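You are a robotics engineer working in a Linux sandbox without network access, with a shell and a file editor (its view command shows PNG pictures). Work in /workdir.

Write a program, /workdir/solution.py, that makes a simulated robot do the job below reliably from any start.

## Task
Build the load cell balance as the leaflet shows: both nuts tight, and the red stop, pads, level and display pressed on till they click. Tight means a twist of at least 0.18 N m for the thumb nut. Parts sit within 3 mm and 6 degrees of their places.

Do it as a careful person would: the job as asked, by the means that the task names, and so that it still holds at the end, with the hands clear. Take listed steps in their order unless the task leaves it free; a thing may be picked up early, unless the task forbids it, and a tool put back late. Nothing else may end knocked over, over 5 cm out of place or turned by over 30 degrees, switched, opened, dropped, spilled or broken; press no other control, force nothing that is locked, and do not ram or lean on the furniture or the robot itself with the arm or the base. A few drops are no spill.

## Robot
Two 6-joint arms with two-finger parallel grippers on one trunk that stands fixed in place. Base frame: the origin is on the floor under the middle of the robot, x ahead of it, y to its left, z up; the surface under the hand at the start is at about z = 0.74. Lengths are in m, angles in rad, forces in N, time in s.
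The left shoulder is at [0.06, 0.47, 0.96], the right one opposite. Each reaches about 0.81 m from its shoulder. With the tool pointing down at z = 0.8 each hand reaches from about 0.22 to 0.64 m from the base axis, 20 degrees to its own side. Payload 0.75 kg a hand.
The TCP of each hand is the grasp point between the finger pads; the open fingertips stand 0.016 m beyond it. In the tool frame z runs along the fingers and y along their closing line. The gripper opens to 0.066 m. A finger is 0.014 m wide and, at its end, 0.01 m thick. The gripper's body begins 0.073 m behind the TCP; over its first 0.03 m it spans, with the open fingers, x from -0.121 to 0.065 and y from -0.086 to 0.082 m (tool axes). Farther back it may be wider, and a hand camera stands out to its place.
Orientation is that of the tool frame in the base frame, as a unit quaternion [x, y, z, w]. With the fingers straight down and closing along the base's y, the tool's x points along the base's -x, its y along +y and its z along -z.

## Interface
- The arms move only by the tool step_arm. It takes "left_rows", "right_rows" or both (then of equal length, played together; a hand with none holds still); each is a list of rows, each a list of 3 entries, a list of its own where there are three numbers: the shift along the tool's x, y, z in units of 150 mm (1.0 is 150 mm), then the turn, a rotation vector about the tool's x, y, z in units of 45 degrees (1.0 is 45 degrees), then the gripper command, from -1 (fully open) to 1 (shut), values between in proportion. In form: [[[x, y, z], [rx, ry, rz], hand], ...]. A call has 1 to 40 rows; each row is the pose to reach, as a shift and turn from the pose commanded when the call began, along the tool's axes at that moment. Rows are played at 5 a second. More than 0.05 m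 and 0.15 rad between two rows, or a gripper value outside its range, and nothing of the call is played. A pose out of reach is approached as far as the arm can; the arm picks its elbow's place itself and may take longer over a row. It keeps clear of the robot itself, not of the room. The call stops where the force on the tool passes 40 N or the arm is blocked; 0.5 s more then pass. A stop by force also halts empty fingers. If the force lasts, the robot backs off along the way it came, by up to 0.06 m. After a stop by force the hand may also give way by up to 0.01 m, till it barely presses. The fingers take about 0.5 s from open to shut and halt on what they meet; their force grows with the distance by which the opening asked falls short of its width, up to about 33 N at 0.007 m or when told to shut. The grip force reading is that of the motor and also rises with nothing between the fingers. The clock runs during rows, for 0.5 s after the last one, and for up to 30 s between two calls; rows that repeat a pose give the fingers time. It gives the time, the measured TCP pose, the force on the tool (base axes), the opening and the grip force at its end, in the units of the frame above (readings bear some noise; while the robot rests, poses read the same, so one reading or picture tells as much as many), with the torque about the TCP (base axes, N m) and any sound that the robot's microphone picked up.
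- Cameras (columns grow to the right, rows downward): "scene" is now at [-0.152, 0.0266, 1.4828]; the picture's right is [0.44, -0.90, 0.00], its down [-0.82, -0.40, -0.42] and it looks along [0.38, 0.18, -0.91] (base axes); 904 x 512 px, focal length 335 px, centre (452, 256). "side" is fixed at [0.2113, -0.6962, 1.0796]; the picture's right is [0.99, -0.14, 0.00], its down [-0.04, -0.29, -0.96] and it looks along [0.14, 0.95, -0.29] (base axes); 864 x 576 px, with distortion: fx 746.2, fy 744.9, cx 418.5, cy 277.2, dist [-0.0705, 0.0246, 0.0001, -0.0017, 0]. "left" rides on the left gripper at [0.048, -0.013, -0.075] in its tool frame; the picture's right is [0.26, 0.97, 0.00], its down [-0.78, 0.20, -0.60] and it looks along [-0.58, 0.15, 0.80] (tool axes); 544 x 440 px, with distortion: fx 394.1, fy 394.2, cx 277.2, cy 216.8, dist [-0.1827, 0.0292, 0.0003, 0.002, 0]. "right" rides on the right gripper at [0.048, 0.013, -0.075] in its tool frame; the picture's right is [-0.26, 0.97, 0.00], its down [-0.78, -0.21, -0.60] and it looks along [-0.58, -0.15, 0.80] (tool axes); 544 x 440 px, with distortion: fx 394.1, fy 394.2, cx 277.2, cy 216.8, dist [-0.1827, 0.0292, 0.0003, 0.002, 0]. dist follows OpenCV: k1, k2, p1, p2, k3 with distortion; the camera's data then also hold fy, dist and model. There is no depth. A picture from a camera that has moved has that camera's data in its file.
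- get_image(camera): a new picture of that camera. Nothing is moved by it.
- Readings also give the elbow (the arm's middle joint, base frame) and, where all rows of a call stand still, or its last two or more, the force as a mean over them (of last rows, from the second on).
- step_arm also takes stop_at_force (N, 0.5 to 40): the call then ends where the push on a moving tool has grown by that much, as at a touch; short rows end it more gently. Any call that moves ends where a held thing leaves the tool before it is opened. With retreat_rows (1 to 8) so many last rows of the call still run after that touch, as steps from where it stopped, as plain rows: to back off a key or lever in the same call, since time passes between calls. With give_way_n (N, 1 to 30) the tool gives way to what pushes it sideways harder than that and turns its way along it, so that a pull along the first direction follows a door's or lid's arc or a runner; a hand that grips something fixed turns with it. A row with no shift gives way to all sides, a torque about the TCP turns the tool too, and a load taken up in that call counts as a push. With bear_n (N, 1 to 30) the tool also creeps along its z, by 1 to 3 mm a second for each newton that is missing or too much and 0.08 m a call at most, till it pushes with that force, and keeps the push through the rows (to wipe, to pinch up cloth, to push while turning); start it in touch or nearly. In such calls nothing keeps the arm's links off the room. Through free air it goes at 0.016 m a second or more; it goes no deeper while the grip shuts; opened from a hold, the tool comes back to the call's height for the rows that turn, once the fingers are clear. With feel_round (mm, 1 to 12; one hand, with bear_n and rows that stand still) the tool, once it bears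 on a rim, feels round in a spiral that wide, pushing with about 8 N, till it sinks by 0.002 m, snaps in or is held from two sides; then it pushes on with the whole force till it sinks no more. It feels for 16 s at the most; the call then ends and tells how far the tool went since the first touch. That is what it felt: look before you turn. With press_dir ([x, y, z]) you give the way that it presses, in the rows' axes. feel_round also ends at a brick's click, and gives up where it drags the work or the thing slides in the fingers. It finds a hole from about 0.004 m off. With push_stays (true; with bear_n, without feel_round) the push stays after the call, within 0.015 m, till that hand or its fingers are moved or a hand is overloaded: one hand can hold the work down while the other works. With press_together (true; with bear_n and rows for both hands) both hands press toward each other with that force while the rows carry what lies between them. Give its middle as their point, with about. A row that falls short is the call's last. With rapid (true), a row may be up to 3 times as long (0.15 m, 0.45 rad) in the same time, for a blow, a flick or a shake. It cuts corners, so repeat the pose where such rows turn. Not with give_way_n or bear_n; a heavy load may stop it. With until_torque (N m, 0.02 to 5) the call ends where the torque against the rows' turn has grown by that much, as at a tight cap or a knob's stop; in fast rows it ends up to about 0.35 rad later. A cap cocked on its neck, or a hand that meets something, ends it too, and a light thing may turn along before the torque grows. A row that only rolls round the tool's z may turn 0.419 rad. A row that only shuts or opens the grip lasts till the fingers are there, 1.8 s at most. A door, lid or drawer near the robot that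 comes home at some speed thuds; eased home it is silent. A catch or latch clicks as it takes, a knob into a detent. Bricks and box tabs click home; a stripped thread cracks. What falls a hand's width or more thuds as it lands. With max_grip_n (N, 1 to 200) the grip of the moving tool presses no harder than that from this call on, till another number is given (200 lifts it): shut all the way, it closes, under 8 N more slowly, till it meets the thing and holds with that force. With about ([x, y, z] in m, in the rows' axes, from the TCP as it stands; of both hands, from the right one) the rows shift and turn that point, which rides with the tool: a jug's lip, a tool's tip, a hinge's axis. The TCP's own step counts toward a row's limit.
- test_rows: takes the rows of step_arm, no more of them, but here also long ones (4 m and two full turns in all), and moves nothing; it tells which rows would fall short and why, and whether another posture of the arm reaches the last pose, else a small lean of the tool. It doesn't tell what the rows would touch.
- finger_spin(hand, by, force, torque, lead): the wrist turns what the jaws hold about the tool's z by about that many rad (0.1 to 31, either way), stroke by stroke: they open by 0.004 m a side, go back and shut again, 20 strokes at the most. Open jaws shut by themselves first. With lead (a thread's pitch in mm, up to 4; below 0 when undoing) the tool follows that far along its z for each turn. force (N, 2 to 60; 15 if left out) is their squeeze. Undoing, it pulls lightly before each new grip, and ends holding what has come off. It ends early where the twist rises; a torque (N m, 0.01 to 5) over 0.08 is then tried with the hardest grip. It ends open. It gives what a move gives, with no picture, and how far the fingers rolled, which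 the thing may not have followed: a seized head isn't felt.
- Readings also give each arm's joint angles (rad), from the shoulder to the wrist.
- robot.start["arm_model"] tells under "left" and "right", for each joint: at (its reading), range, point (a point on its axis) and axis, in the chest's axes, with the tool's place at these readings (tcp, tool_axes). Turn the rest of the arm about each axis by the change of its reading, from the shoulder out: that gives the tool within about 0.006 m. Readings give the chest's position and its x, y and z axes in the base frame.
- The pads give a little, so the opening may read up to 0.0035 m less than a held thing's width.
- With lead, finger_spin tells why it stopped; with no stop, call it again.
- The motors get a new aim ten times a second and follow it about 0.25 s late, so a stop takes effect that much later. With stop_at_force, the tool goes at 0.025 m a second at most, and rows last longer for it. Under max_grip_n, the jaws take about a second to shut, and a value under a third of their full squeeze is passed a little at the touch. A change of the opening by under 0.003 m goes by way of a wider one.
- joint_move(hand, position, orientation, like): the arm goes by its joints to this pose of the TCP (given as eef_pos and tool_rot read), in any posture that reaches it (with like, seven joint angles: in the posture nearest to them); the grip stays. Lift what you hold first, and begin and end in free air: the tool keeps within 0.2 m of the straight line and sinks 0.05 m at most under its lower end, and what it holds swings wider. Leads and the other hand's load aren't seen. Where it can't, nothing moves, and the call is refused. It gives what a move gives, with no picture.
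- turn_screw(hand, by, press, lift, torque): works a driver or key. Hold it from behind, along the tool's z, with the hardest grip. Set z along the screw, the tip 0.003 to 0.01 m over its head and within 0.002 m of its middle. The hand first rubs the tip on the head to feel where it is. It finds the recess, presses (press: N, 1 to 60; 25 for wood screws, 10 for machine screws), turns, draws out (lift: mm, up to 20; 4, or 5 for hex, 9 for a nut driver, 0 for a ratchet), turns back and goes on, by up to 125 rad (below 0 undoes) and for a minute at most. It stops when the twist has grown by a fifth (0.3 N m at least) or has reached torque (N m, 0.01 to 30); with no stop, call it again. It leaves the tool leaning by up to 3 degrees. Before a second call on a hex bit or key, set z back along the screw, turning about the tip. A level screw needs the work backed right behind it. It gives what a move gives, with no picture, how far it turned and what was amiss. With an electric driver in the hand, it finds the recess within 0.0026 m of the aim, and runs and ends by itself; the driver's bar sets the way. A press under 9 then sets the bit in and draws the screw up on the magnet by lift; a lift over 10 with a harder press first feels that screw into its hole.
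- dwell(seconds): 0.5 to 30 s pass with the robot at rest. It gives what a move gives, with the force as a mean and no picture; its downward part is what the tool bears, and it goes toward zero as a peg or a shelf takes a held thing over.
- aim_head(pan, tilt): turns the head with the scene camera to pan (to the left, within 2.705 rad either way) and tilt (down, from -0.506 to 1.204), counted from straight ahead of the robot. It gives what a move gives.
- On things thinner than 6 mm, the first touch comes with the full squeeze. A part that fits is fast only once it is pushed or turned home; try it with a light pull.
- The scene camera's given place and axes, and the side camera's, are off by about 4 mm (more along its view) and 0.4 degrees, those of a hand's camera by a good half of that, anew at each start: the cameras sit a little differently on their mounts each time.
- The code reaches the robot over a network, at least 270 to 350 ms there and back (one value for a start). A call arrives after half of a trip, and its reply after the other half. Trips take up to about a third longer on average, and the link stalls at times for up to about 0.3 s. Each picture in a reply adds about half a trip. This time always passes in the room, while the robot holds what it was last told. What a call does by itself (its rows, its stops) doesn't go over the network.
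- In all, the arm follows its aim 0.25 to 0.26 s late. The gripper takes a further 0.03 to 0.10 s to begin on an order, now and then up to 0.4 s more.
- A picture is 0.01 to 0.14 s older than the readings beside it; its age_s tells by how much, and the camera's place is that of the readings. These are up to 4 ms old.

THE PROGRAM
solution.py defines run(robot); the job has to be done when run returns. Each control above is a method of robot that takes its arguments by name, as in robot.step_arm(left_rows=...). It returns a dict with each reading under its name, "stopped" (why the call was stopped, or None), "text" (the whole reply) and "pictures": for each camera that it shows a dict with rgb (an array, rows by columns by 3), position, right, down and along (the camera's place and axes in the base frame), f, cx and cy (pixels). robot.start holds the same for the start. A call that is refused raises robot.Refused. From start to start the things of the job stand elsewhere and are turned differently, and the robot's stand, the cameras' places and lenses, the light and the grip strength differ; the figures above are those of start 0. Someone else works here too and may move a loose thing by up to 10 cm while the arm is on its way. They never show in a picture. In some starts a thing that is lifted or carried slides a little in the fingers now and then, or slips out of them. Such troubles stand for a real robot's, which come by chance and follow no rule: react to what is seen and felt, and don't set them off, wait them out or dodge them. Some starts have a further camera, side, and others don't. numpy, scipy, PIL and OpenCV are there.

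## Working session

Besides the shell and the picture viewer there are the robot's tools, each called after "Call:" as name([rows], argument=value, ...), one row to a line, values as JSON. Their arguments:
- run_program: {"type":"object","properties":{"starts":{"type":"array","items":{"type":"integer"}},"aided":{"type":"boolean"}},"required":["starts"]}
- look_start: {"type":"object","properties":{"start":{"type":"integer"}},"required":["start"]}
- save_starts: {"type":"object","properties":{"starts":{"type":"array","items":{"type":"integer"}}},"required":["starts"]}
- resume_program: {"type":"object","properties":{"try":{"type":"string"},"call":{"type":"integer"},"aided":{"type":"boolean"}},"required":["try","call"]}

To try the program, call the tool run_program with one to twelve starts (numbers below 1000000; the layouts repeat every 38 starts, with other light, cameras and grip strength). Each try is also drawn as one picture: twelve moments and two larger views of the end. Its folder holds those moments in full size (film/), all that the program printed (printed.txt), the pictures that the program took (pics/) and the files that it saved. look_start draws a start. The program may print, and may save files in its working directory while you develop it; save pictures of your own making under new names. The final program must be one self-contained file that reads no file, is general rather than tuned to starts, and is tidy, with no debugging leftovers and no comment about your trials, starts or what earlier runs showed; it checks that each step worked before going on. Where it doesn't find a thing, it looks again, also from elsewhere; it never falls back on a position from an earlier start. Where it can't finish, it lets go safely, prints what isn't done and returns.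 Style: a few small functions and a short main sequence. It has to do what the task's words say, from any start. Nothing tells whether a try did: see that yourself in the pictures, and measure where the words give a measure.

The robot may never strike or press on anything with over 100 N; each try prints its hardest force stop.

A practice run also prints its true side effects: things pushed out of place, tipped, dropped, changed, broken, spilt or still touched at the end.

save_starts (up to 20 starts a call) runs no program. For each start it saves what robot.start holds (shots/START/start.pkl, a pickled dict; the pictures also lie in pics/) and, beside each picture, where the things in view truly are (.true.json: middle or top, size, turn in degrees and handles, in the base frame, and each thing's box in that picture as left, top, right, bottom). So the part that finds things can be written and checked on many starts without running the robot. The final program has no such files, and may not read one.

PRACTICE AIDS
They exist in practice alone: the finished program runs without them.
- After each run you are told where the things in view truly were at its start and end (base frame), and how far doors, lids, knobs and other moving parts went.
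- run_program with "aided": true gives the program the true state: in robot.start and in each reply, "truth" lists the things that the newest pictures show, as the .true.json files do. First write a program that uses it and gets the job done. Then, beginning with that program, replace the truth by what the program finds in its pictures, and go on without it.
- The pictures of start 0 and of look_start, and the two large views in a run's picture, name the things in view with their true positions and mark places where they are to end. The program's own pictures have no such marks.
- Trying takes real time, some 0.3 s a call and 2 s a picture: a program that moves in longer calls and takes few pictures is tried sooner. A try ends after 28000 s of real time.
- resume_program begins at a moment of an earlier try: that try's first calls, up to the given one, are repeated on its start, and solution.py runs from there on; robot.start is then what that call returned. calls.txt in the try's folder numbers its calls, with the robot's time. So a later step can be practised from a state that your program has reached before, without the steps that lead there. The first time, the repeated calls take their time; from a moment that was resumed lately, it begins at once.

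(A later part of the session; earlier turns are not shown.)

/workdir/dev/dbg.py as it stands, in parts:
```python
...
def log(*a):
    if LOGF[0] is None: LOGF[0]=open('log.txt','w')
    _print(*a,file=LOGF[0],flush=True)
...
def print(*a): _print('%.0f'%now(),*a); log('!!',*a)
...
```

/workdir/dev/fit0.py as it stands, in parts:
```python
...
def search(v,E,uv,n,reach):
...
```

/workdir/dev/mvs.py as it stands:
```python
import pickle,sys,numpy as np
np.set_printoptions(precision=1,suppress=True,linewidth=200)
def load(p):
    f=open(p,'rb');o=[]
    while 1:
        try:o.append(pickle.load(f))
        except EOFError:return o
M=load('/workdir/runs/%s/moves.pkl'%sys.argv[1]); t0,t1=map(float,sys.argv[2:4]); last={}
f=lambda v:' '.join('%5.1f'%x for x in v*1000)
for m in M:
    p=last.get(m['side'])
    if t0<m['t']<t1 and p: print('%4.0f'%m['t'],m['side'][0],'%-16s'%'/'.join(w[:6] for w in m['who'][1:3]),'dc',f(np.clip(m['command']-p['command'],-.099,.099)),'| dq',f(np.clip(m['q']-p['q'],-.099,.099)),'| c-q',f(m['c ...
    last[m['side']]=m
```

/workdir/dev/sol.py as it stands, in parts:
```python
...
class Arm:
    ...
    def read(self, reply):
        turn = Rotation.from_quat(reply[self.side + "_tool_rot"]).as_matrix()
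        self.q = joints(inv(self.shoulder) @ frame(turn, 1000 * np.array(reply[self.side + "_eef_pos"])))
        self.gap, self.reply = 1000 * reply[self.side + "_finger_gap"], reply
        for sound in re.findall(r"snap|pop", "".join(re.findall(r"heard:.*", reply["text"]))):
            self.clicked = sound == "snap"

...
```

View /tmp/n1.png

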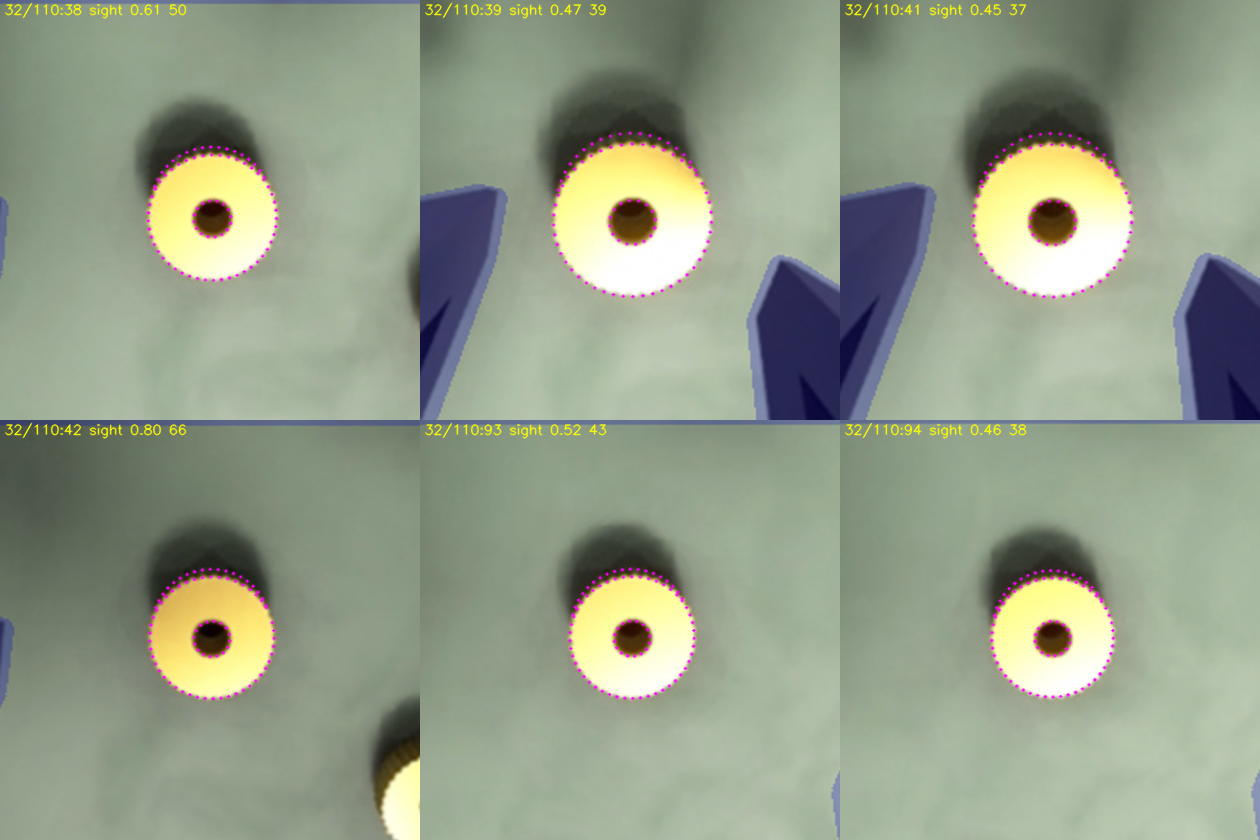

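View /tmp/n.png

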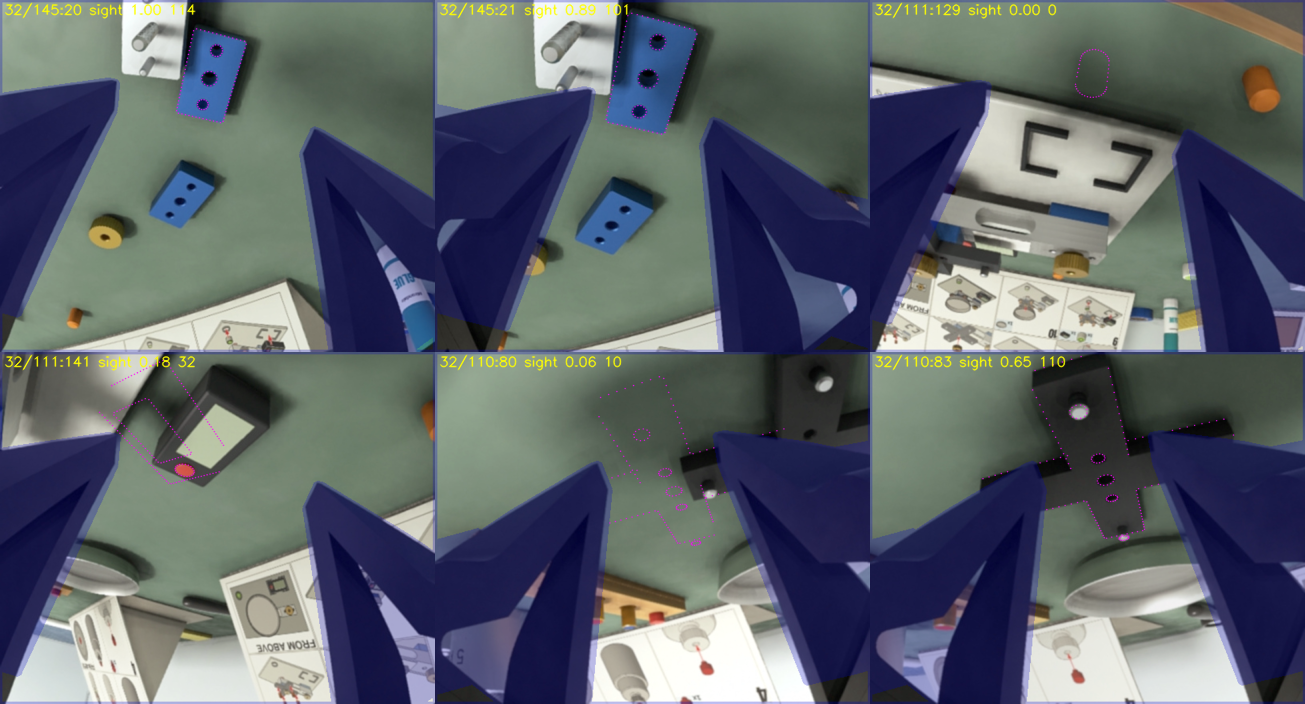

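```bash
cd /workdir; n=$(grep -n "kept carrier" runs/032_start102/log.txt | cut -d: -f1); m=$(grep -n "kept second nut" runs/032_start102/log.txt | cut -d: -f1); sed -n "$n,${m}p" runs/032_start102/log.txt | grep -v "\] built\|found\|plate True" | cut -c1-135 | tail -n +8; grep -h "screw " runs/03[12]*/log.txt | awk '{print $2}' | sort -n | uniq -c
```

```text
  staging [384.09  29.67 754.  ]
  second nut thumb nut right 15 0 26 [384.  30.]
  [95] sight 0.99 84 [ 0.2  2.7 -0.4] [-0.  0. -0.]
  [96] sight 0.97 83 [0.3 0.  0.1] [-0.  0. -0.]
  over [  0.66  -0.43 -25.58]
  grip 24.7 26 [-0.02  0.    1.07]
  [97] held 0.87 54 [0.2 0.2 0.4] [-2.  1. -0.]
  [98] held 0.89 54 [-0.1 -0.3  0.2] [-2.  2. -0.]
  lined [1.36 0.17 0.25] 0.5
  [101] held 0.87 52 [-0.2 -0.1  0.1] [-2.  1.  0.]
  lined [-0.27 -0.25 -0.75] 0.48
  lower 5.0 [0.32 0.36 6.71] [-13.1, -14.6, 0.1] False
  lower 1.0 [0.38 0.16 6.75] [15.1, 17.1, 1.0] False
  screw 15.0 0.09 0.9 [ 0.85  1.21  0.49 -0.02  1.16  0.09]
  regrip [-1.83  1.09 -1.15] [477.84   6.57 815.1 ] 26.0 (488.0 7.0 822.0 60.0) (465.0 30.0 768.0 -90.0)
  regrip [-1.91  0.7   0.87] [477.78   6.36 814.53] 25.4 (488.0 7.0 821.0 -43.0) (465.0 30.0 768.0 -90.0)
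  regrip [-1.64  0.22 -1.84] [478.23   6.21 814.25] 25.6 (488.0 7.0 821.0 -148.0) (465.0 30.0 768.0 -90.0)
  regrip [-2.33  1.31  1.14] [478.07   6.13 814.12] 25.7 (488.0 7.0 821.0 112.0) (465.0 30.0 768.0 -90.0)
  regrip [-1.77  0.78 -0.08] [478.16   6.29 813.71] 25.5 (488.0 7.0 820.0 4.0) (466.0 30.0 768.0 -90.0)
  regrip [-2.19  1.1   0.88] [478.62   6.46 813.27] 26.2 (488.0 7.0 820.0 -103.0) (466.0 30.0 768.0 -90.0)
  regrip [-1.42  0.5  -1.08] [478.68   6.27 813.  ] 25.9 (488.0 7.0 820.0 150.0) (466.0 30.0 768.0 -90.0)
  regrip [-1.87  3.02  4.06] [478.69   6.28 812.67] 25.2 (489.0 7.0 820.0 48.0) (466.0 30.0 768.0 -90.0)
  regrip [-1.84  1.56  2.2 ] [479.02   6.51 812.59] 25.8 (489.0 7.0 819.0 -61.0) (466.0 30.0 768.0 -90.0)
  regrip [-7.89 10.83  9.67] [479.29   6.28 812.45] 0.0 (489.0 7.0 819.0 -176.0) (467.0 30.0 768.0 -90.0)
!! second nut: the fingers missed the second nut
  screw 15.0 0.08 0.9 [ 0.85  1.23  0.45 -0.02  1.17  0.08]
  regrip [-2.01  2.21  3.83] [478.78   6.62 811.68] 25.0 (490.0 7.0 819.0 162.0) (467.0 30.0 768.0 -90.0)
   stopped: stopped in row 8 (right hand): the held thing left the tool; the commanded pose is now the
  regrip [-0.46  1.56  0.56] [479.13   7.14 811.61] 25.0 (491.0 8.0 819.0 77.0) (468.0 31.0 768.0 -89.0)
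  effort 0.17 [-0.52, 0.01, 0.02] 24.5
  regrip [-0.31  3.9   3.95] [479.09   7.25 811.71] 24.9 (491.0 8.0 819.0 32.0) (468.0 31.0 768.0 -89.0)
  effort 0.16 [-0.31, -0.06, 0.05] 24.7
  regrip [ 0.07  0.6  -1.96] [479.18   7.1  811.54] 24.9 (491.0 8.0 818.0 -23.0) (468.0 31.0 768.0 -89.0)
  effort 0.18 [-0.28, -0.37, 0.03] 25.1
  regrip [ 3.61  2.57 11.1 ] [479.25   6.94 811.33] 0.0 (491.0 8.0 818.0 -67.0) (468.0 31.0 768.0 -89.0)
!! second nut: the fingers missed the second nut
  screw 15.0 0.08 0.9 [ 0.85  1.24  0.45 -0.02  1.18  0.08]
  regrip [-0.99  2.39  3.96] [478.99   7.02 810.99] 25.0 (491.0 7.0 818.0 -89.0) (468.0 31.0 768.0 -89.0)
  regrip [-0.92  0.93 -1.19] [479.46   7.04 810.38] 25.9 (492.0 8.0 818.0 166.0) (469.0 31.0 768.0 -89.0)
  regrip [-1.27 -0.3   0.36] [479.74   7.16 810.57] 26.0 (492.0 8.0 818.0 71.0) (469.0 31.0 768.0 -89.0)
  regrip [-1.27  0.51 -0.38] [479.91   6.97 810.19] 25.8 (492.0 8.0 817.0 -40.0) (469.0 31.0 768.0 -89.0)
  regrip [-1.13  0.65 -0.8 ] [479.9    6.92 809.83] 26.0 (492.0 8.0 817.0 -148.0) (469.0 31.0 768.0 -89.0)
  regrip [-1.23  2.26  3.38] [480.12   7.25 809.45] 25.2 (492.0 8.0 817.0 115.0) (469.0 31.0 768.0 -89.0)
  regrip [-1.53  2.2   0.68] [480.5    7.   809.14] 25.4 (493.0 8.0 816.0 6.0) (469.0 31.0 768.0 -89.0)
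  regrip [-1.34  0.33  0.54] [480.58   7.15 808.96] 25.9 (493.0 8.0 816.0 -104.0) (470.0 31.0 768.0 -89.0)
  regrip [-8.04 11.59  9.25] [480.79   7.21 808.58] 0.1 (493.0 8.0 816.0 157.0) (470.0 31.0 768.0 -89.0)
!! second nut: the fingers missed the second nut
  screw 15.0 0.07 0.9 [ 0.85  1.26  0.41 -0.02  1.19  0.07]
  regrip [-1.19  0.91  3.88] [481.26   7.39 808.58] 25.3 (494.0 8.0 816.0 151.0) (471.0 31.0 768.0 -89.0)
   stopped: stopped in row 3 (right hand): the torque grew by the amount asked; the commanded pose is 
  regrip [-0.21  0.74  0.5 ] [481.34   7.22 808.67] 25.0 (494.0 8.0 816.0 128.0) (471.0 31.0 768.0 -89.0)
  effort 0.29 [-0.31, -0.1, 0.24] 24.9
  regrip [-0.72  2.27  5.28] [481.49   7.61 808.67] 24.8 (494.0 8.0 816.0 124.0) (471.0 31.0 768.0 -89.0)
   stopped: stopped in row 8 (right hand): the held thing left the tool; the commanded pose is now the
  effort 0.27 [0.07, -0.04, -0.03] 0.0
  regrip [-0.14  0.79  4.73] [480.87   6.78 808.65] 24.6 (494.0 7.0 816.0 119.0) (470.0 30.0 768.0 -89.0)
  effort 0.28 [-0.05, -0.35, 0.34] 24.6
  regrip [0.18 3.32 5.85] [480.8    6.47 808.61] 24.7 (494.0 7.0 816.0 118.0) (470.0 30.0 768.0 -89.0)
   stopped: stopped in row 8 (right hand): the held thing left the tool; the commanded pose is now the
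  effort 0.27 [-0.24, 0.19, -0.02] 0.1
  regrip [-0.5   1.43  5.88] [480.73   6.66 808.29] 24.8 (493.0 7.0 816.0 116.0) (470.0 30.0 768.0 -89.0)
  effort 0.25 [-0.37, 0.17, 0.23] 24.2
  regrip [ 0.08  0.31 -1.58] [480.68   6.63 808.53] 24.7 (494.0 7.0 816.0 115.0) (471.0 30.0 768.0 -89.0)
  effort 0.3 [-0.29, -0.16, 0.23] 24.8
  screwed [476.85   6.11 808.43] (493.0 7.0 816.0 114.0) (470.0 30.0 768.0 -89.0) (492.0 60.0 791.0 -89.0)
kept second nut t=1564.9 cpu 86
     32 0.0
      6 2.5
      4 5.0
      1 7.5
      6 15.0
```

```bash
cd /workdir; dev/py dev/mvs.py 032_start102 1020 1072 | cut -c1-200; grep -h -A40 "screw 15" runs/031_start98/log.txt runs/032_start136/log.txt runs/032_start97/log.txt | grep "regrip\|screw " | cut -c1-32 | awk '{printf "%s|",$0} NR%4==0{print ""}' | head -30
```

```text
1022 r screw/do         dc   0.0   0.0   0.0   0.0   0.0 -99.0 | dq   0.2   3.9 -22.1   3.6  12.7 -99.0 | c-q  -0.1 -29.3   2.2  -0.6  -8.9  -7.5 | [ -2   1  -7  -9 -19  -7  -1   1]
1025 r creep/settle     dc   2.7  28.2 -17.6   0.0  13.2   1.5 | dq  -0.2  14.1 -13.9   1.4   9.8  -7.7 | c-q   2.9 -15.2  -1.4  -2.0  -5.5   1.7 | [ -2   1  -7  -9 -19  -7  -1   1]
1027 r creep/settle     dc   0.1   3.3 -11.6   0.3   7.9  -0.3 | dq   0.7   1.3  -5.2  -1.7   3.7  -3.3 | c-q   2.3 -13.3  -7.8   0.0  -1.4   4.7 | [ -2   2  -7 -12 -19  -7  -1   0]
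1029 r creep/settle     dc   0.6   1.2  -5.2  -1.7   5.0   1.0 | dq   0.2   3.9  -2.0   1.5   2.3   4.1 | c-q   2.8 -15.9 -11.0  -3.2   1.3   1.6 | [ -2   2  -7 -13 -19  -7  -1   0]
1030 r relax/regrip     dc  -2.8 -16.1  -2.0   1.5  -1.9  -1.1 | dq   0.6  -2.3  -9.2  -2.1   7.3  -0.6 | c-q  -0.7 -29.7  -3.8   0.4  -7.9   1.1 | [ -2   2  -7 -14 -19  -7  -1   0]
1032 r regrip/screw     dc   0.0   0.0  -0.0  -0.0   0.0   0.0 | dq   4.4  -0.2  -3.5   5.4   5.8   1.8 | c-q  -5.1 -29.6  -0.3  -4.9 -13.6  -0.7 | [ -2   2  -7 -14 -19  -7  -1   0]
1035 r do/insist        dc   0.0   0.0   0.0   0.0   0.0  99.0 | dq  -7.2  -5.2   8.3 -13.3  -4.7  99.0 | c-q   2.0 -24.4  -8.6   8.4  -8.9   6.3 | [ -2   2  -7 -14 -19  -7  -1   0]
1037 r relax/regrip     dc  -2.1  -7.6  -4.4 -10.1   8.4  -5.7 | dq   0.1   2.4  -8.5  -0.1   9.0   3.9 | c-q  -0.1 -34.4  -4.4  -1.5  -9.6  -3.4 | [ -2   2  -7 -14 -19  -7  -1   0]
1038 r regrip/screw     dc   0.0   0.0   0.0  -0.0  -0.0   0.0 | dq  -0.7  -3.1  -9.2   1.7   0.5  -1.1 | c-q   0.6 -31.3   4.8  -3.2 -10.1  -2.2 | [ -2   2  -7 -14 -19  -7  -1   0]
1040 r screw/do         dc   0.0   0.0   0.0   0.0   0.0 -99.0 | dq   0.5   1.9   9.9  -2.2 -11.2 -99.0 | c-q   0.1 -33.2  -5.1  -1.0   1.1  -4.8 | [ -2   2  -7 -14 -19  -7  -1   0]
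1044 r creep/settle     dc   4.0 -26.9  41.7  13.2 -35.0   1.7 | dq   2.2  -8.2  40.9  10.5 -32.8  -5.2 | c-q   1.8 -51.8  -4.2   1.7  -1.1   2.1 | [ -2   2  -7 -14 -19  -7  -1   0]
1045 r relax/regrip     dc  -1.9  19.3  -8.3  -3.3   0.6  -1.5 | dq  -0.3  -3.5  -1.4  -1.9   0.7  -1.4 | c-q   0.3 -29.0 -11.2   0.3  -1.3   1.9 | [ -2   2  -8 -14 -19  -6  -1   0]
1046 r regrip/screw     dc   0.0   0.0   0.0   0.0   0.0   0.0 | dq   3.4  -4.6   8.7   5.9  -2.1  -0.9 | c-q  -3.1 -24.3 -19.9  -5.6   0.8   2.8 | [ -2   2  -8 -14 -19  -6  -1   0]
1050 r do/insist        dc   0.0   0.0   0.0   0.0   0.0  99.0 | dq  -5.8   3.7 -15.0  -7.5  15.6  99.0 | c-q   2.6 -28.1  -4.8   1.9 -14.7  15.9 | [ -2   2  -8 -14 -19  -6  -1   0]
1052 r relax/regrip     dc  -2.7  -4.4  -7.7  -3.5  14.2 -15.4 | dq   0.6  -0.6  -1.0   0.5   4.3  -1.6 | c-q  -0.6 -31.9 -11.6  -2.1  -4.9   2.2 | [ -2   2  -8 -14 -19  -6  -1   0]
1053 r regrip/screw     dc   0.0   0.0  -0.0   0.0   0.0   0.0 | dq  -0.4   0.9 -11.3  -0.6   4.6  -0.3 | c-q  -0.2 -32.7  -0.3  -1.5  -9.5   2.5 | [ -2   2  -8 -14 -19  -6  -1   0]
1055 r screw/do         dc   0.0   0.0   0.0   0.0   0.0 -99.0 | dq  -0.3  -0.3   0.1   1.1  -0.7 -99.0 | c-q   0.2 -32.4  -0.4  -2.7  -8.8  -5.4 | [ -2   2  -8 -14 -19  -6  -1   0]
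1058 r creep/settle     dc   4.8  37.6 -25.2   2.2  17.7   2.3 | dq   1.6  11.1  -8.5   1.3   3.4 -10.1 | c-q   3.4  -5.9 -17.0  -1.8   5.5   7.0 | [ -2   2  -8 -14 -19  -6  -1   0]
1060 r creep/settle     dc   0.1   2.1   4.5   0.2  -2.5   0.6 | dq   1.4  12.7  -5.6  -5.0   1.0   5.5 | c-q   2.1 -16.5  -6.9   3.4   2.1   2.1 | [ -2   2  -8 -10 -19  -6  -1   2]
1063 r creep/settle     dc   1.5 -39.7  -5.6  -5.0   6.0   1.9 | dq  -0.6  -3.3 -14.5   2.8  11.8  -4.4 | c-q   4.2 -52.9   1.9  -4.3  -3.7   8.4 | [ -2   2  -8 -13 -19  -6  -1   2]
1066 r creep/settle     dc  -0.5  46.1 -14.5   2.8   9.6  -0.7 | dq   2.4   5.5  -2.8  -1.2   1.6   7.0 | c-q   1.3 -12.2  -9.7  -0.4   4.3   0.7 | [ -2   2  -9 -13 -19  -6  -1   0]
1068 r creep/settle     dc  -3.7   1.9  -2.8  -1.2   3.5  -3.3 | dq  -0.3   2.0  -2.6  -2.0   2.6   0.1 | c-q  -2.1 -12.3  -9.9   0.4   5.2  -2.7 | [ -2   2  -9 -13 -19  -6  -1   1]
1070 r relax/regrip     dc   2.3 -19.9  -2.6  -2.0  -4.5   3.7 | dq  -0.2   0.6 -19.7   0.2   9.0  -2.1 | c-q   0.3 -32.8   7.2  -1.8  -8.3   3.0 | [ -2   2  -9 -13 -19  -6  -1   3]
1071 r regrip/screw     dc   0.0   0.0   0.0   0.0   0.0   0.0 | dq  17.5  -2.8  -2.7  11.5   9.4   3.5 | c-q -17.2 -30.0   9.9 -13.3 -17.8  -0.5 | [ -2   2  -9 -13 -19  -6  -1   3]
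  screw 15.0 -0.09 0.9 [-0.84  1|  regrip [-1.32 -0.11 -1.83] [47|  regrip [2.02 0.56 1.36] [477.1|  regrip [0.05 0.4  0.14] [477.4|
  regrip [1.77 0.53 2.33] [477.3|  regrip [ 0.27 -0.04 -2.33] [47|  regrip [0.35 0.45 0.37] [477.0|  regrip [0.94 0.54 0.65] [477.4|
  regrip [0.96 0.83 0.58] [477.4|  regrip [-0.88  0.29 -0.05] [47|  regrip [0.23 0.35 2.42] [477.3|  regrip [-0.06  0.36  1.27] [47|
  regrip [-0.63  0.38 -1.03] [47|  regrip [ 2.08 -0.01  4.  ] [47|  regrip [ 1.34 -0.65  0.55] [47|  regrip [0.38 0.08 2.13] [477.8|
  regrip [ 0.13 -0.29 -1.69] [47|  screw 15.0 -0.07 0.9 [-0.84  1|  regrip [1.14 0.93 1.2 ] [482.6|  regrip [1.47 0.76 2.1 ] [482.7|
  regrip [-0.18  0.39 -0.72] [48|  regrip [-0.36  0.3   1.14] [48|  regrip [-0.04  0.76  0.97] [48|  regrip [-0.96 -0.09 -1.33] [48|
  regrip [-0.49  0.76  0.48] [48|  regrip [ 0.16  0.22 -1.39] [48|  regrip [0.35 0.98 1.51] [482.8|  regrip [-1.42  0.14 -0.77] [48|
  regrip [-0.96  0.09 -1.78] [48|  regrip [-0.23  0.3  -0.44] [48|  regrip [ 0.06  0.62 -0.21] [48|  regrip [-0.04  0.58 -0.93] [48|
  regrip [ 0.02  0.4  -0.22] [48|  regrip [-0.51  0.17 -0.48] [48|  regrip [-0.43  0.33 -0.25] [48|  regrip [ 0.02  0.32 -0.04] [48|
  regrip [-0.4   0.64  1.15] [48|  regrip [-0.08  0.86  0.73] [48|
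```

```bash
cd /workdir; cat > dev/eff2.py <<'E'
import sys,glob,re
for d in sorted(sum((glob.glob('/workdir/runs/%s*'%r) for r in sys.argv[1:]),[])):
    out=[];y=None;cur=None
    for l in open(d+'/log.txt'):
        if l.startswith('  screw '): lean=l.split()[1]; cur=[]; ys=[]
        m=re.search(r'\(\S+ \S+ (\S+) (\S+)\)',l)
        if l.startswith('  regrip') and m: y=float(m[2])
        if l.startswith('  effort'): cur.append(float(l.split()[1])); ys.append(y)
        if l.startswith('  screwed'):
            if m: ys.append(float(m[2]))
            out.append('%4s %s | %s'%(lean[:-2],' '.join('%2d'%round(100*e) for e in cur),' '.join('%d'%((a-b+180)%360-180) for a,b in zip(ys,ys[1:]) if a is not None)))
    print(d.split('_start')[1].rjust(3),'   '.join(o.ljust(48) for o in out))
E
python3 dev/eff2.py 031 032
```

```text
100    0 23 29 23 21 21 26 | 12 2 2 2 1 2                 2 30 31 31 25 24 35 | 9 2 2 2 1 2            
101    0 25 24 30 29 26 27 | 18 3 2 1 2 1                 2 30 21 29 29 27 28 | 6 2 2 2 2 1            
104    0 21 20 17 18 25 18 | 13 2 2 1 2 1                 0 27 24 24 17 17 22 | 10 2 2 1 2 1           
105    0 31 21 25 28 28 33 | 12 2 2 2 1 2                 0 27 25 27 30 23 32 | 11 3 2 2 2 1           
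106    0 20 31 23 25 31 28 | 16 2 1 2 2 1                 5 26 22 25 22 25 25 | 6 2 2 1 2 1            
107    0 25 34 32 24 26 30 | 19 3 2 2 1 2                 2 23 23 25 26 28 26 | 16 3 2 2 2 1           
108    0 21 21 21 20 23 23 | 11 3 1 2 2 1           
109    0 26 22 26 22 26 22 | 6 3 1 2 1 2                  0 30 25 24 28 26 24 | 14 3 2 1 2 1           
 95    0 26 28 21 26 19 29 | 18 2 2 2 1 2                 0 32 26 24 23 26 25 | 5 3 1 2 2 1            
 96    0 35 31 33 34 32 30 | 21 2 3 2 1 2                 0 31 36 32 29 25 27 | 6 2 3 2 1 2            
 98    0 29 31 27 24 30 23 | 10 2 2 1 2 1                15 14 12 13 13 11 14 17 11 11 13 11 15 11 12 20 16 11 18 14 17 15 13 11 15 22 28 | 50 40 49 46 44 50 42 39 45 50 42 47 47 44 49 42 46 50 41 46 47 42 47 48 32 5
 99    0 26 31 31 29 27 26 | 21 3 2 2 1 2                 0 28 23 30 23 29 36 | 18 3 2 2 1 2           
102    2 21 27 27 32 29 22 | 17 3 2 1 2 1                15 29 27 28 27 25 30 | 4 5 1 2 1 1            
103    0 23 29 23 31 30 29 | 12 2 2 1 2 1                 0 26 24 27 34 17 20 | 8 2 2 1 2 1            
110    0 30 29 34 34 30 39 | 2 2 2 1 2 1            
111    0 28 23 20 23 25 29 | 9 2 2 2 1 1                  5 32 25 23 22 27 20 | 10 2 1 2 1 1           
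112    0 33 21 29 25 35 32 | 9 2 2 1 2 1                  0 29 24 26 24 32 25 | 16 2 2 2 1 2           
113    0 25 25 20 25 19 21 | 20 2 1 2 1 2                 0 24 23 18 22 24 25 | 13 2 2 2 1 2           
136    0 23 28 27 23 19 22 | 6 2 1 2 1 1                 15 22 18 21 19 19 16 | 11 3 2 2 1 1           
145    0 25 28 23 33 33 25 | 7 2 2 2 1 1                  2 22 31 26 25 25 22 | 20 2 2 2 1 1           
 77    0 32 35 28 30 24 32 | 7 2 2 2 2 1                  5 27 27 20 28 28 26 | 17 3 2 1 2 1           
 79    0 24 17 21 19 24 23 | 4 2 2 1 1 2                  2 19 18 18 27 23 22 | 11 2 2 2 1 1           
 86    0 24 20 20 23 23 24 | 11 2 1 2 1 1                 0 26 21 19 17 19 22 | 2 2 2 2 1 2            
 97    5 27 27 22 30 30 24 | 13 2 2 2 2 1                 7 10 26 25 29 24 19 | 47 26 2 2 2 2          
```

```bash
cd /workdir; python3 - <<'E'
import glob,re,numpy as np
for d in sorted(glob.glob('/workdir/runs/03[12]*')):
    L=open(d+'/log.txt').read().split('\n'); z=[]; out=[]
    for l in L:
        if l.startswith('  regrip'):
            z.append(float(re.findall(r'\[([^\]]*)\]',l)[1].split()[2]))
        if l.startswith('  screwed'):
            s=788.3 if z[-1]<800 else 808.9
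            out.append('%5.1f ±%.2f d%5.2f'%(np.mean(z[-5:])-s,np.std(z[-5:]),z[-5]-z[-1])); z=[]
    print(d[-3:],*out,sep='  ',end=' |')
E
cat dev/nut_off.py
```

```text
100    0.0 ±0.10 d-0.27   -0.3 ±0.11 d 0.01 |101   -1.1 ±0.09 d 0.01    0.0 ±0.11 d 0.00 |104   -0.7 ±0.10 d 0.04   -0.0 ±0.08 d-0.04 |105   -0.7 ±0.16 d 0.01   -0.4 ±0.09 d 0.02 |106   -1.0 ±0.21 d 0.04    0.2 ±0.05 d-0.13 |107   -0.6 ±0.11 d-0.17   -0.1 ±0.08 d-0.07 |108   -0.4 ±0.09 d-0.07 |109    0.2 ±0.11 d-0.33    0.7 ±0.18 d-0.27 |t95   -1.0 ±0.10 d-0.29   -0.0 ±0.14 d 0.39 |t96    0.5 ±0.10 d 0.22    0.7 ±0.17 d-0.21 |t98   -0.8 ±0.14 d-0.32    0.3 ±0.22 d 0.66 |t99   -0.9 ±0.13 d-0.29    0.0 ±0.08 d-0.08 |102   -0.9 ±0.13 d-0.03   -0.4 ±0.14 d 0.14 |103    0.4 ±0.10 d-0.01    0.5 ±0.17 d-0.09 |110   -0.6 ±0.13 d-0.08 |111   -0.7 ±0.09 d-0.04    0.2 ±0.18 d 0.34 |112   -0.6 ±0.14 d-0.06   -0.0 ±0.06 d 0.12 |113   -0.9 ±0.13 d 0.12   -0.1 ±0.12 d-0.27 |136   -0.1 ±0.05 d 0.12    0.2 ±0.07 d 0.10 |145   -0.3 ±0.20 d-0.33    0.1 ±0.14 d 0.25 |t77   -1.1 ±0.07 d-0.06    0.1 ±0.12 d-0.23 |t79   -0.7 ±0.15 d 0.20   -0.0 ±0.07 d 0.16 |t86   -1.0 ±0.10 d 0.03   -0.0 ±0.13 d 0.32 |t97   -0.3 ±0.15 d 0.08   -0.0 ±0.11 d-0.18 |from notes import *
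import sol, glob
def shape(r,low,near):
    def f(eye):
        line=circle(r,count=48); facing=((eye[:2]-line[:,:2])*line[:,2:]).sum(1)>0
        return np.vstack([prism(line,low,14,WARM,eye),flat(line[facing],14,near),flat(circle(3.6,count=16),13.6,(-1,0.4,0.6,0))])
    return f
N=[(r,i,d) for r in sorted(glob.glob('runs/018_*')) for i,d in enumerate(notes(r[5:])) if d['kind']=='thumb nut' and d['share']>0.5]
for name,sh in {}.items() and dict(old=NUT.shape,a=shape(12.7,4,WARM),b=shape(12.7,4,EITHER),c=shape(12.7,4.5,EITHER),d=shape(12.7,3.5,EITHER),e=shape(12.7,5,EITHER)).items():
    o={'sight':[],'held':[]}
    for r,i,d in N:
        v=view(d)
        if d['tag']=='sight': f=v.fit(sh,d['fit'],LOOSE_SPREAD); o['sight'].append([f.share,*(f.pose-d['fit'])[:3,3]])
        elif d['tag'].startswith('held'):
            tool=min(d['tools'],key=lambda t:norm((t-d['fit'])[:3,3])); f=v.fit(sh,d['prior'],HELD_SPREADS[0][0],12,axes=tool@at(*PINCH)); o['held'].append([f.share,*(inv(tool)@f.pose-inv(tool)@d['prior'])[:3,3]])
    print(name,*[(k,np.mean(x,0).round(2),np.std(x,0).round(2),np.sort(np.array(x)[:,0])[:3].round(2)) for k,x in o.items()])
ims=[]; sh=shape(12.7,4.5,EITHER); R=[]
for r,i,d in N:
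    if d['tag'].startswith('held'):
        v=view(d); tool=min(d['tools'],key=lambda t:norm((t-d['fit'])[:3,3])); f=v.fit(sh,d['prior'],HELD_SPREADS[0][0],12,axes=tool@at(*PINCH)); R.append((f.share,r,i,v,f))
R.sort(key=lambda x:x[0])
for s,r,i,v,f in R[:8]+R[8::len(R)//4][:4]: ims.append(draw(v,[(sh,f.pose)],scale=3,crop=(v.project(apply(f.pose,(0,0,7))),130),mask=True,text='%s %d %.2f'%(r[5:],i,s)))
cv2.imwrite('/tmp/n.png',np.vstack([np.hstack(ims[i:i+4]) for i in (0,4,8)]))
```

```bash
cd /workdir; ls; wc -l src/*.py; cp -r src dev/src_032; cat src/a_geom.py src/b_vision.py
```

```text
dev
pics
runs
shots
solution.py
src
start0
stats.py
   68 src/a_geom.py
  133 src/b_vision.py
  195 src/c_parts.py
  215 src/d_arm.py
  170 src/e_plan.py
   77 src/f_move.py
  166 src/g_survey.py
  330 src/h_hand.py
  108 src/i_job.py
 1462 total
"""Builds the load cell balance.  Lengths are in mm; a pose is a 4 x 4 matrix."""
import itertools
import re
from collections import Counter
from dataclasses import dataclass, replace
from functools import cached_property, lru_cache

import cv2
import numpy as np
from numpy.linalg import inv, norm
from scipy.spatial.transform import Rotation

TABLE = 740.0


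class Trouble(Exception):
    """A step did not work."""


class Blocked(Trouble):
    """A move was stopped by what the hand met."""


# ---------------------------------------------------------------- poses

def frame(rotation, place):
    pose = np.eye(4)
    pose[:3, :3], pose[:3, 3] = rotation, place
    return pose


def at(x=0, y=0, z=0):
    return frame(np.eye(3), (x, y, z))


def nudge(shift_and_turn):
    v = np.asarray(shift_and_turn, float)
    return frame(cv2.Rodrigues(v[3:])[0], v[:3])


def twist(pose):
    return np.concatenate([pose[:3, 3], Rotation.from_matrix(pose[:3, :3]).as_rotvec()])


def rx(angle):
    return nudge([0, 0, 0, angle, 0, 0])


def ry(angle):
    return nudge([0, 0, 0, 0, angle, 0])


def rz(angle):
    return nudge([0, 0, 0, 0, 0, angle])


def apply(pose, points):
    return np.asarray(points, float) @ pose[:3, :3].T + pose[:3, 3]


def yaw_of(pose):
    return np.arctan2(pose[1, 0], pose[0, 0])


def between(a, b, share):
    """The pose a share of the way along the straight line from a to b."""
    return a @ nudge(share * twist(inv(a) @ b))


# ---------------------------------------------------------------- fitting outlines to pictures

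def sample(image, uv):
    uv = np.asarray(uv, np.float32)
    return cv2.remap(image, uv[..., 0], uv[..., 1], cv2.INTER_LINEAR)


class View:
    """A picture with its camera; `free` marks the pixels that nothing known stands before."""

    def __init__(self, picture):
        self.image = cv2.GaussianBlur(picture["rgb"].astype(np.float32), (0, 0), 0.7)
        self.focal = np.array([picture["f"], picture.get("fy", picture["f"])])
        self.centre = np.array([picture["cx"], picture["cy"]])
        self.dist = np.array(picture.get("dist", np.zeros(5)), float)
        axes = Rotation.from_matrix(np.c_[picture["right"], picture["down"], picture["along"]])
        self.pose = frame(axes.as_matrix(), 1000 * np.array(picture["position"]))
        self.free = np.pad(np.ones(np.array(self.image.shape[:2]) - 6, np.float32), 3)

    def pixels(self, seen):
        """Where points given in the camera's frame show in the picture."""
        x, y = np.moveaxis(seen[..., :2] / np.maximum(seen[..., 2:], 1), -1, 0)
        k1, k2, p1, p2, k3 = self.dist
        r = np.minimum(x * x + y * y, 2)
        gain = 1 + r * (k1 + r * (k2 + r * k3))
        bent = [x * gain + 2 * p1 * x * y + p2 * (r + 2 * x * x), y * gain + 2 * p2 * x * y + p1 * (r + 2 * y * y)]
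        return np.stack(bent, -1) * self.focal + self.centre

    def project(self, points):
        return self.pixels(apply(inv(self.pose), points))

    def hide(self, points, rim=3):
        """Marks what the convex body with these corners covers."""
        points = np.asarray(points)
        uv = self.project((points[:, None] + points[None]).reshape(-1, 3) / 2)
        hull = cv2.convexHull(np.clip(uv, -3000, 3000).round().astype(np.int32))
        cv2.fillConvexPoly(self.free, hull, 0)
        cv2.polylines(self.free, [hull], True, 0, 2 * rim + 1)

    def outline(self, shape, seen):
        """The shape's edge points, their pixels, outward normals and colours, and which show."""
        edges = shape(inv(seen)[:3, 3])
        points = apply(seen, edges[:, :3])
        uv = self.pixels(points)
        along, out = (self.pixels(points + 0.1 * edges[:, k:k + 3] @ seen[:3, :3].T) - uv for k in (3, 6))
        normal = along[:, ::-1] * (1, -1) / (norm(along, axis=1)[:, None] + 1e-9)
        normal *= np.where((normal * out).sum(1) < 0, -1, 1)[:, None]
        shows = (points[:, 2] > 20) & (sample(self.free, uv[None])[0] > 0.5)
        return edges[:, :3], uv, normal, edges[:, 9:], shows

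    def edge_offsets(self, uv, normal, colours, reach):
        """How far along each normal the nearest strong edge lies, and how much it counts."""
        steps = np.arange(-reach - 2, reach + 2.1, 0.5)
        line = uv[:, None] + steps[None, :, None] * normal[:, None]
        rgb = sample(self.image, line)
        value, light = (rgb * colours[:, None, :3]).sum(2), rgb.mean(2)
        drop = value[:, :-4] - value[:, 4:]
        drop = np.where(colours[:, 3:] > 0, abs(drop), drop)
        contrast = drop / ((light[:, :-4] + light[:, 4:]) / 2 + 25) * (sample(self.free, line)[:, 2:-2] > 0.5)
        before, here, after = drop[:, :-2], drop[:, 1:-1], drop[:, 2:]
        contrast = contrast[:, 1:-1] * ((here >= before) & (here > after))
        best = (np.minimum(contrast, 0.5) * np.exp(-0.5 * (steps[3:-3] / reach) ** 2)).argmax(1)
        offset = steps[3:-3] + 0.25 * (before - after) / np.minimum(before - 2 * here + after, -1e-6)
        each = np.arange(len(uv)), best
        return np.clip(offset[each], -reach - 2, reach + 2), np.clip((contrast[each] - 0.05) / 0.1, 0, 1)

    def refine(self, shape, seen, prior, trust, reaches):
        """Draws the shape onto the picture's edges, held near the prior pose by `trust`."""
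        for reach in reaches:
            points, uv, normal, colours, shows = self.outline(shape, seen)
            if shows.sum() < 8:
                return Fit(self.pose @ seen, 0, len(uv), np.zeros((6, 6)))
            points, uv, normal = points[shows], uv[shows], normal[shows]
            offset, strength = self.edge_offsets(uv, normal, colours[shows], reach)
            steps = np.diag([1e-2] * 3 + [1e-5] * 3)
            slopes = np.array([((self.pixels(apply(seen @ nudge(s), points)) - uv) * normal).sum(1) / s.sum()
                               for s in steps])
            for k in range(1, 6):
                miss = offset + ((uv - self.pixels(apply(seen, points))) * normal).sum(1)
                width = max(0.6, reach * 0.6 ** k)
                weighted = slopes * strength / (1 + (miss / width) ** 2) ** 2 / max(width, 1) ** 2
                pull = weighted @ miss - trust @ twist(inv(prior) @ seen)
                seen = seen @ nudge(np.linalg.solve(weighted @ slopes.T + trust, pull))
        hits = ((abs(miss) < 1.2) & (strength > 0.2)).sum()
        return Fit(self.pose @ seen, hits, len(miss) - hits, weighted @ slopes.T)

    def shifts(self, shape, seen, span, count=3):
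        """The shifts within `span` pixels that lay the shape's outline best on edges."""
        _, uv, normal, colours, _ = self.outline(shape, seen)
        soft, edge = cv2.GaussianBlur(np.log(self.image + 20), (0, 0), 2.5), 2 * span
        slope = np.dstack([cv2.Sobel(soft, -1, 1, 0), cv2.Sobel(soft, -1, 0, 1)]) / 8 * self.free[..., None]
        slope = np.pad(slope, ((edge, edge), (edge, edge), (0, 0)))
        near = ((uv > -span) & (uv < np.array(self.free.shape[::-1]) + span - 1)).all(1)
        score = np.zeros((2 * span // 3 + 1,) * 2, np.float32)
        for (u, v), n, c in zip(uv[near].round().astype(int) + span, normal[near], colours[near]):
            drop = slope[v:v + edge + 1:3, u:u + edge + 1:3] @ -np.outer(n, c[:3]).ravel()
            score += np.clip(abs(drop) / 2 if c[3] else drop, -0.02, 0.07)
        peaks = np.argwhere(score == cv2.dilate(score, np.ones((5, 5))))
        return sorted(3.0 * peaks[:, ::-1] - span, key=lambda s: -score[tuple(((s[::-1] + span) / 3).astype(int))])[:count]

    def fit(self, shape, pose, spread, span=0, turns=(0,), axes=None):
        """Finds the shape near a pose, known to within `spread` along and about its own or other axes."""
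        link = np.eye(4) if axes is None else inv(axes) @ pose
        change = np.array([twist(link @ nudge(step) @ inv(link)) * 1e4 for step in np.eye(6) / 1e4]) / spread
        prior, trust = inv(self.pose) @ pose, change @ change.T
        if not span:
            return self.refine(shape, prior, prior, trust, (6, 4, 3, 2))
        fits = []
        for seen in (prior @ rz(turn) for turn in turns):
            steps = np.diag([1] * 3 + [1e-3] * 3)
            slopes = np.array([(self.pixels((seen @ nudge(s))[:3, 3]) - self.pixels(seen[:3, 3])) / s.sum() for s in steps])
            gain = inv(trust) @ slopes @ inv(slopes.T @ inv(trust) @ slopes + np.eye(2))
            fits += [self.refine(shape, seen @ nudge(gain @ shift), prior, trust, (12, 8, 5, 3, 2))
                     for shift in self.shifts(shape, seen, span)]
        return max(fits, key=quality)


@dataclass
class Fit:
    pose: np.ndarray
    hits: int               # the outline's visible points that lie on an edge
    misses: int             # and those that do not
    sharpness: np.ndarray   # inverse covariance of the pose, by the picture alone

    @property
    def share(self):
        return self.hits / (self.hits + self.misses)


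def quality(fit):
    return fit.share * fit.hits
```

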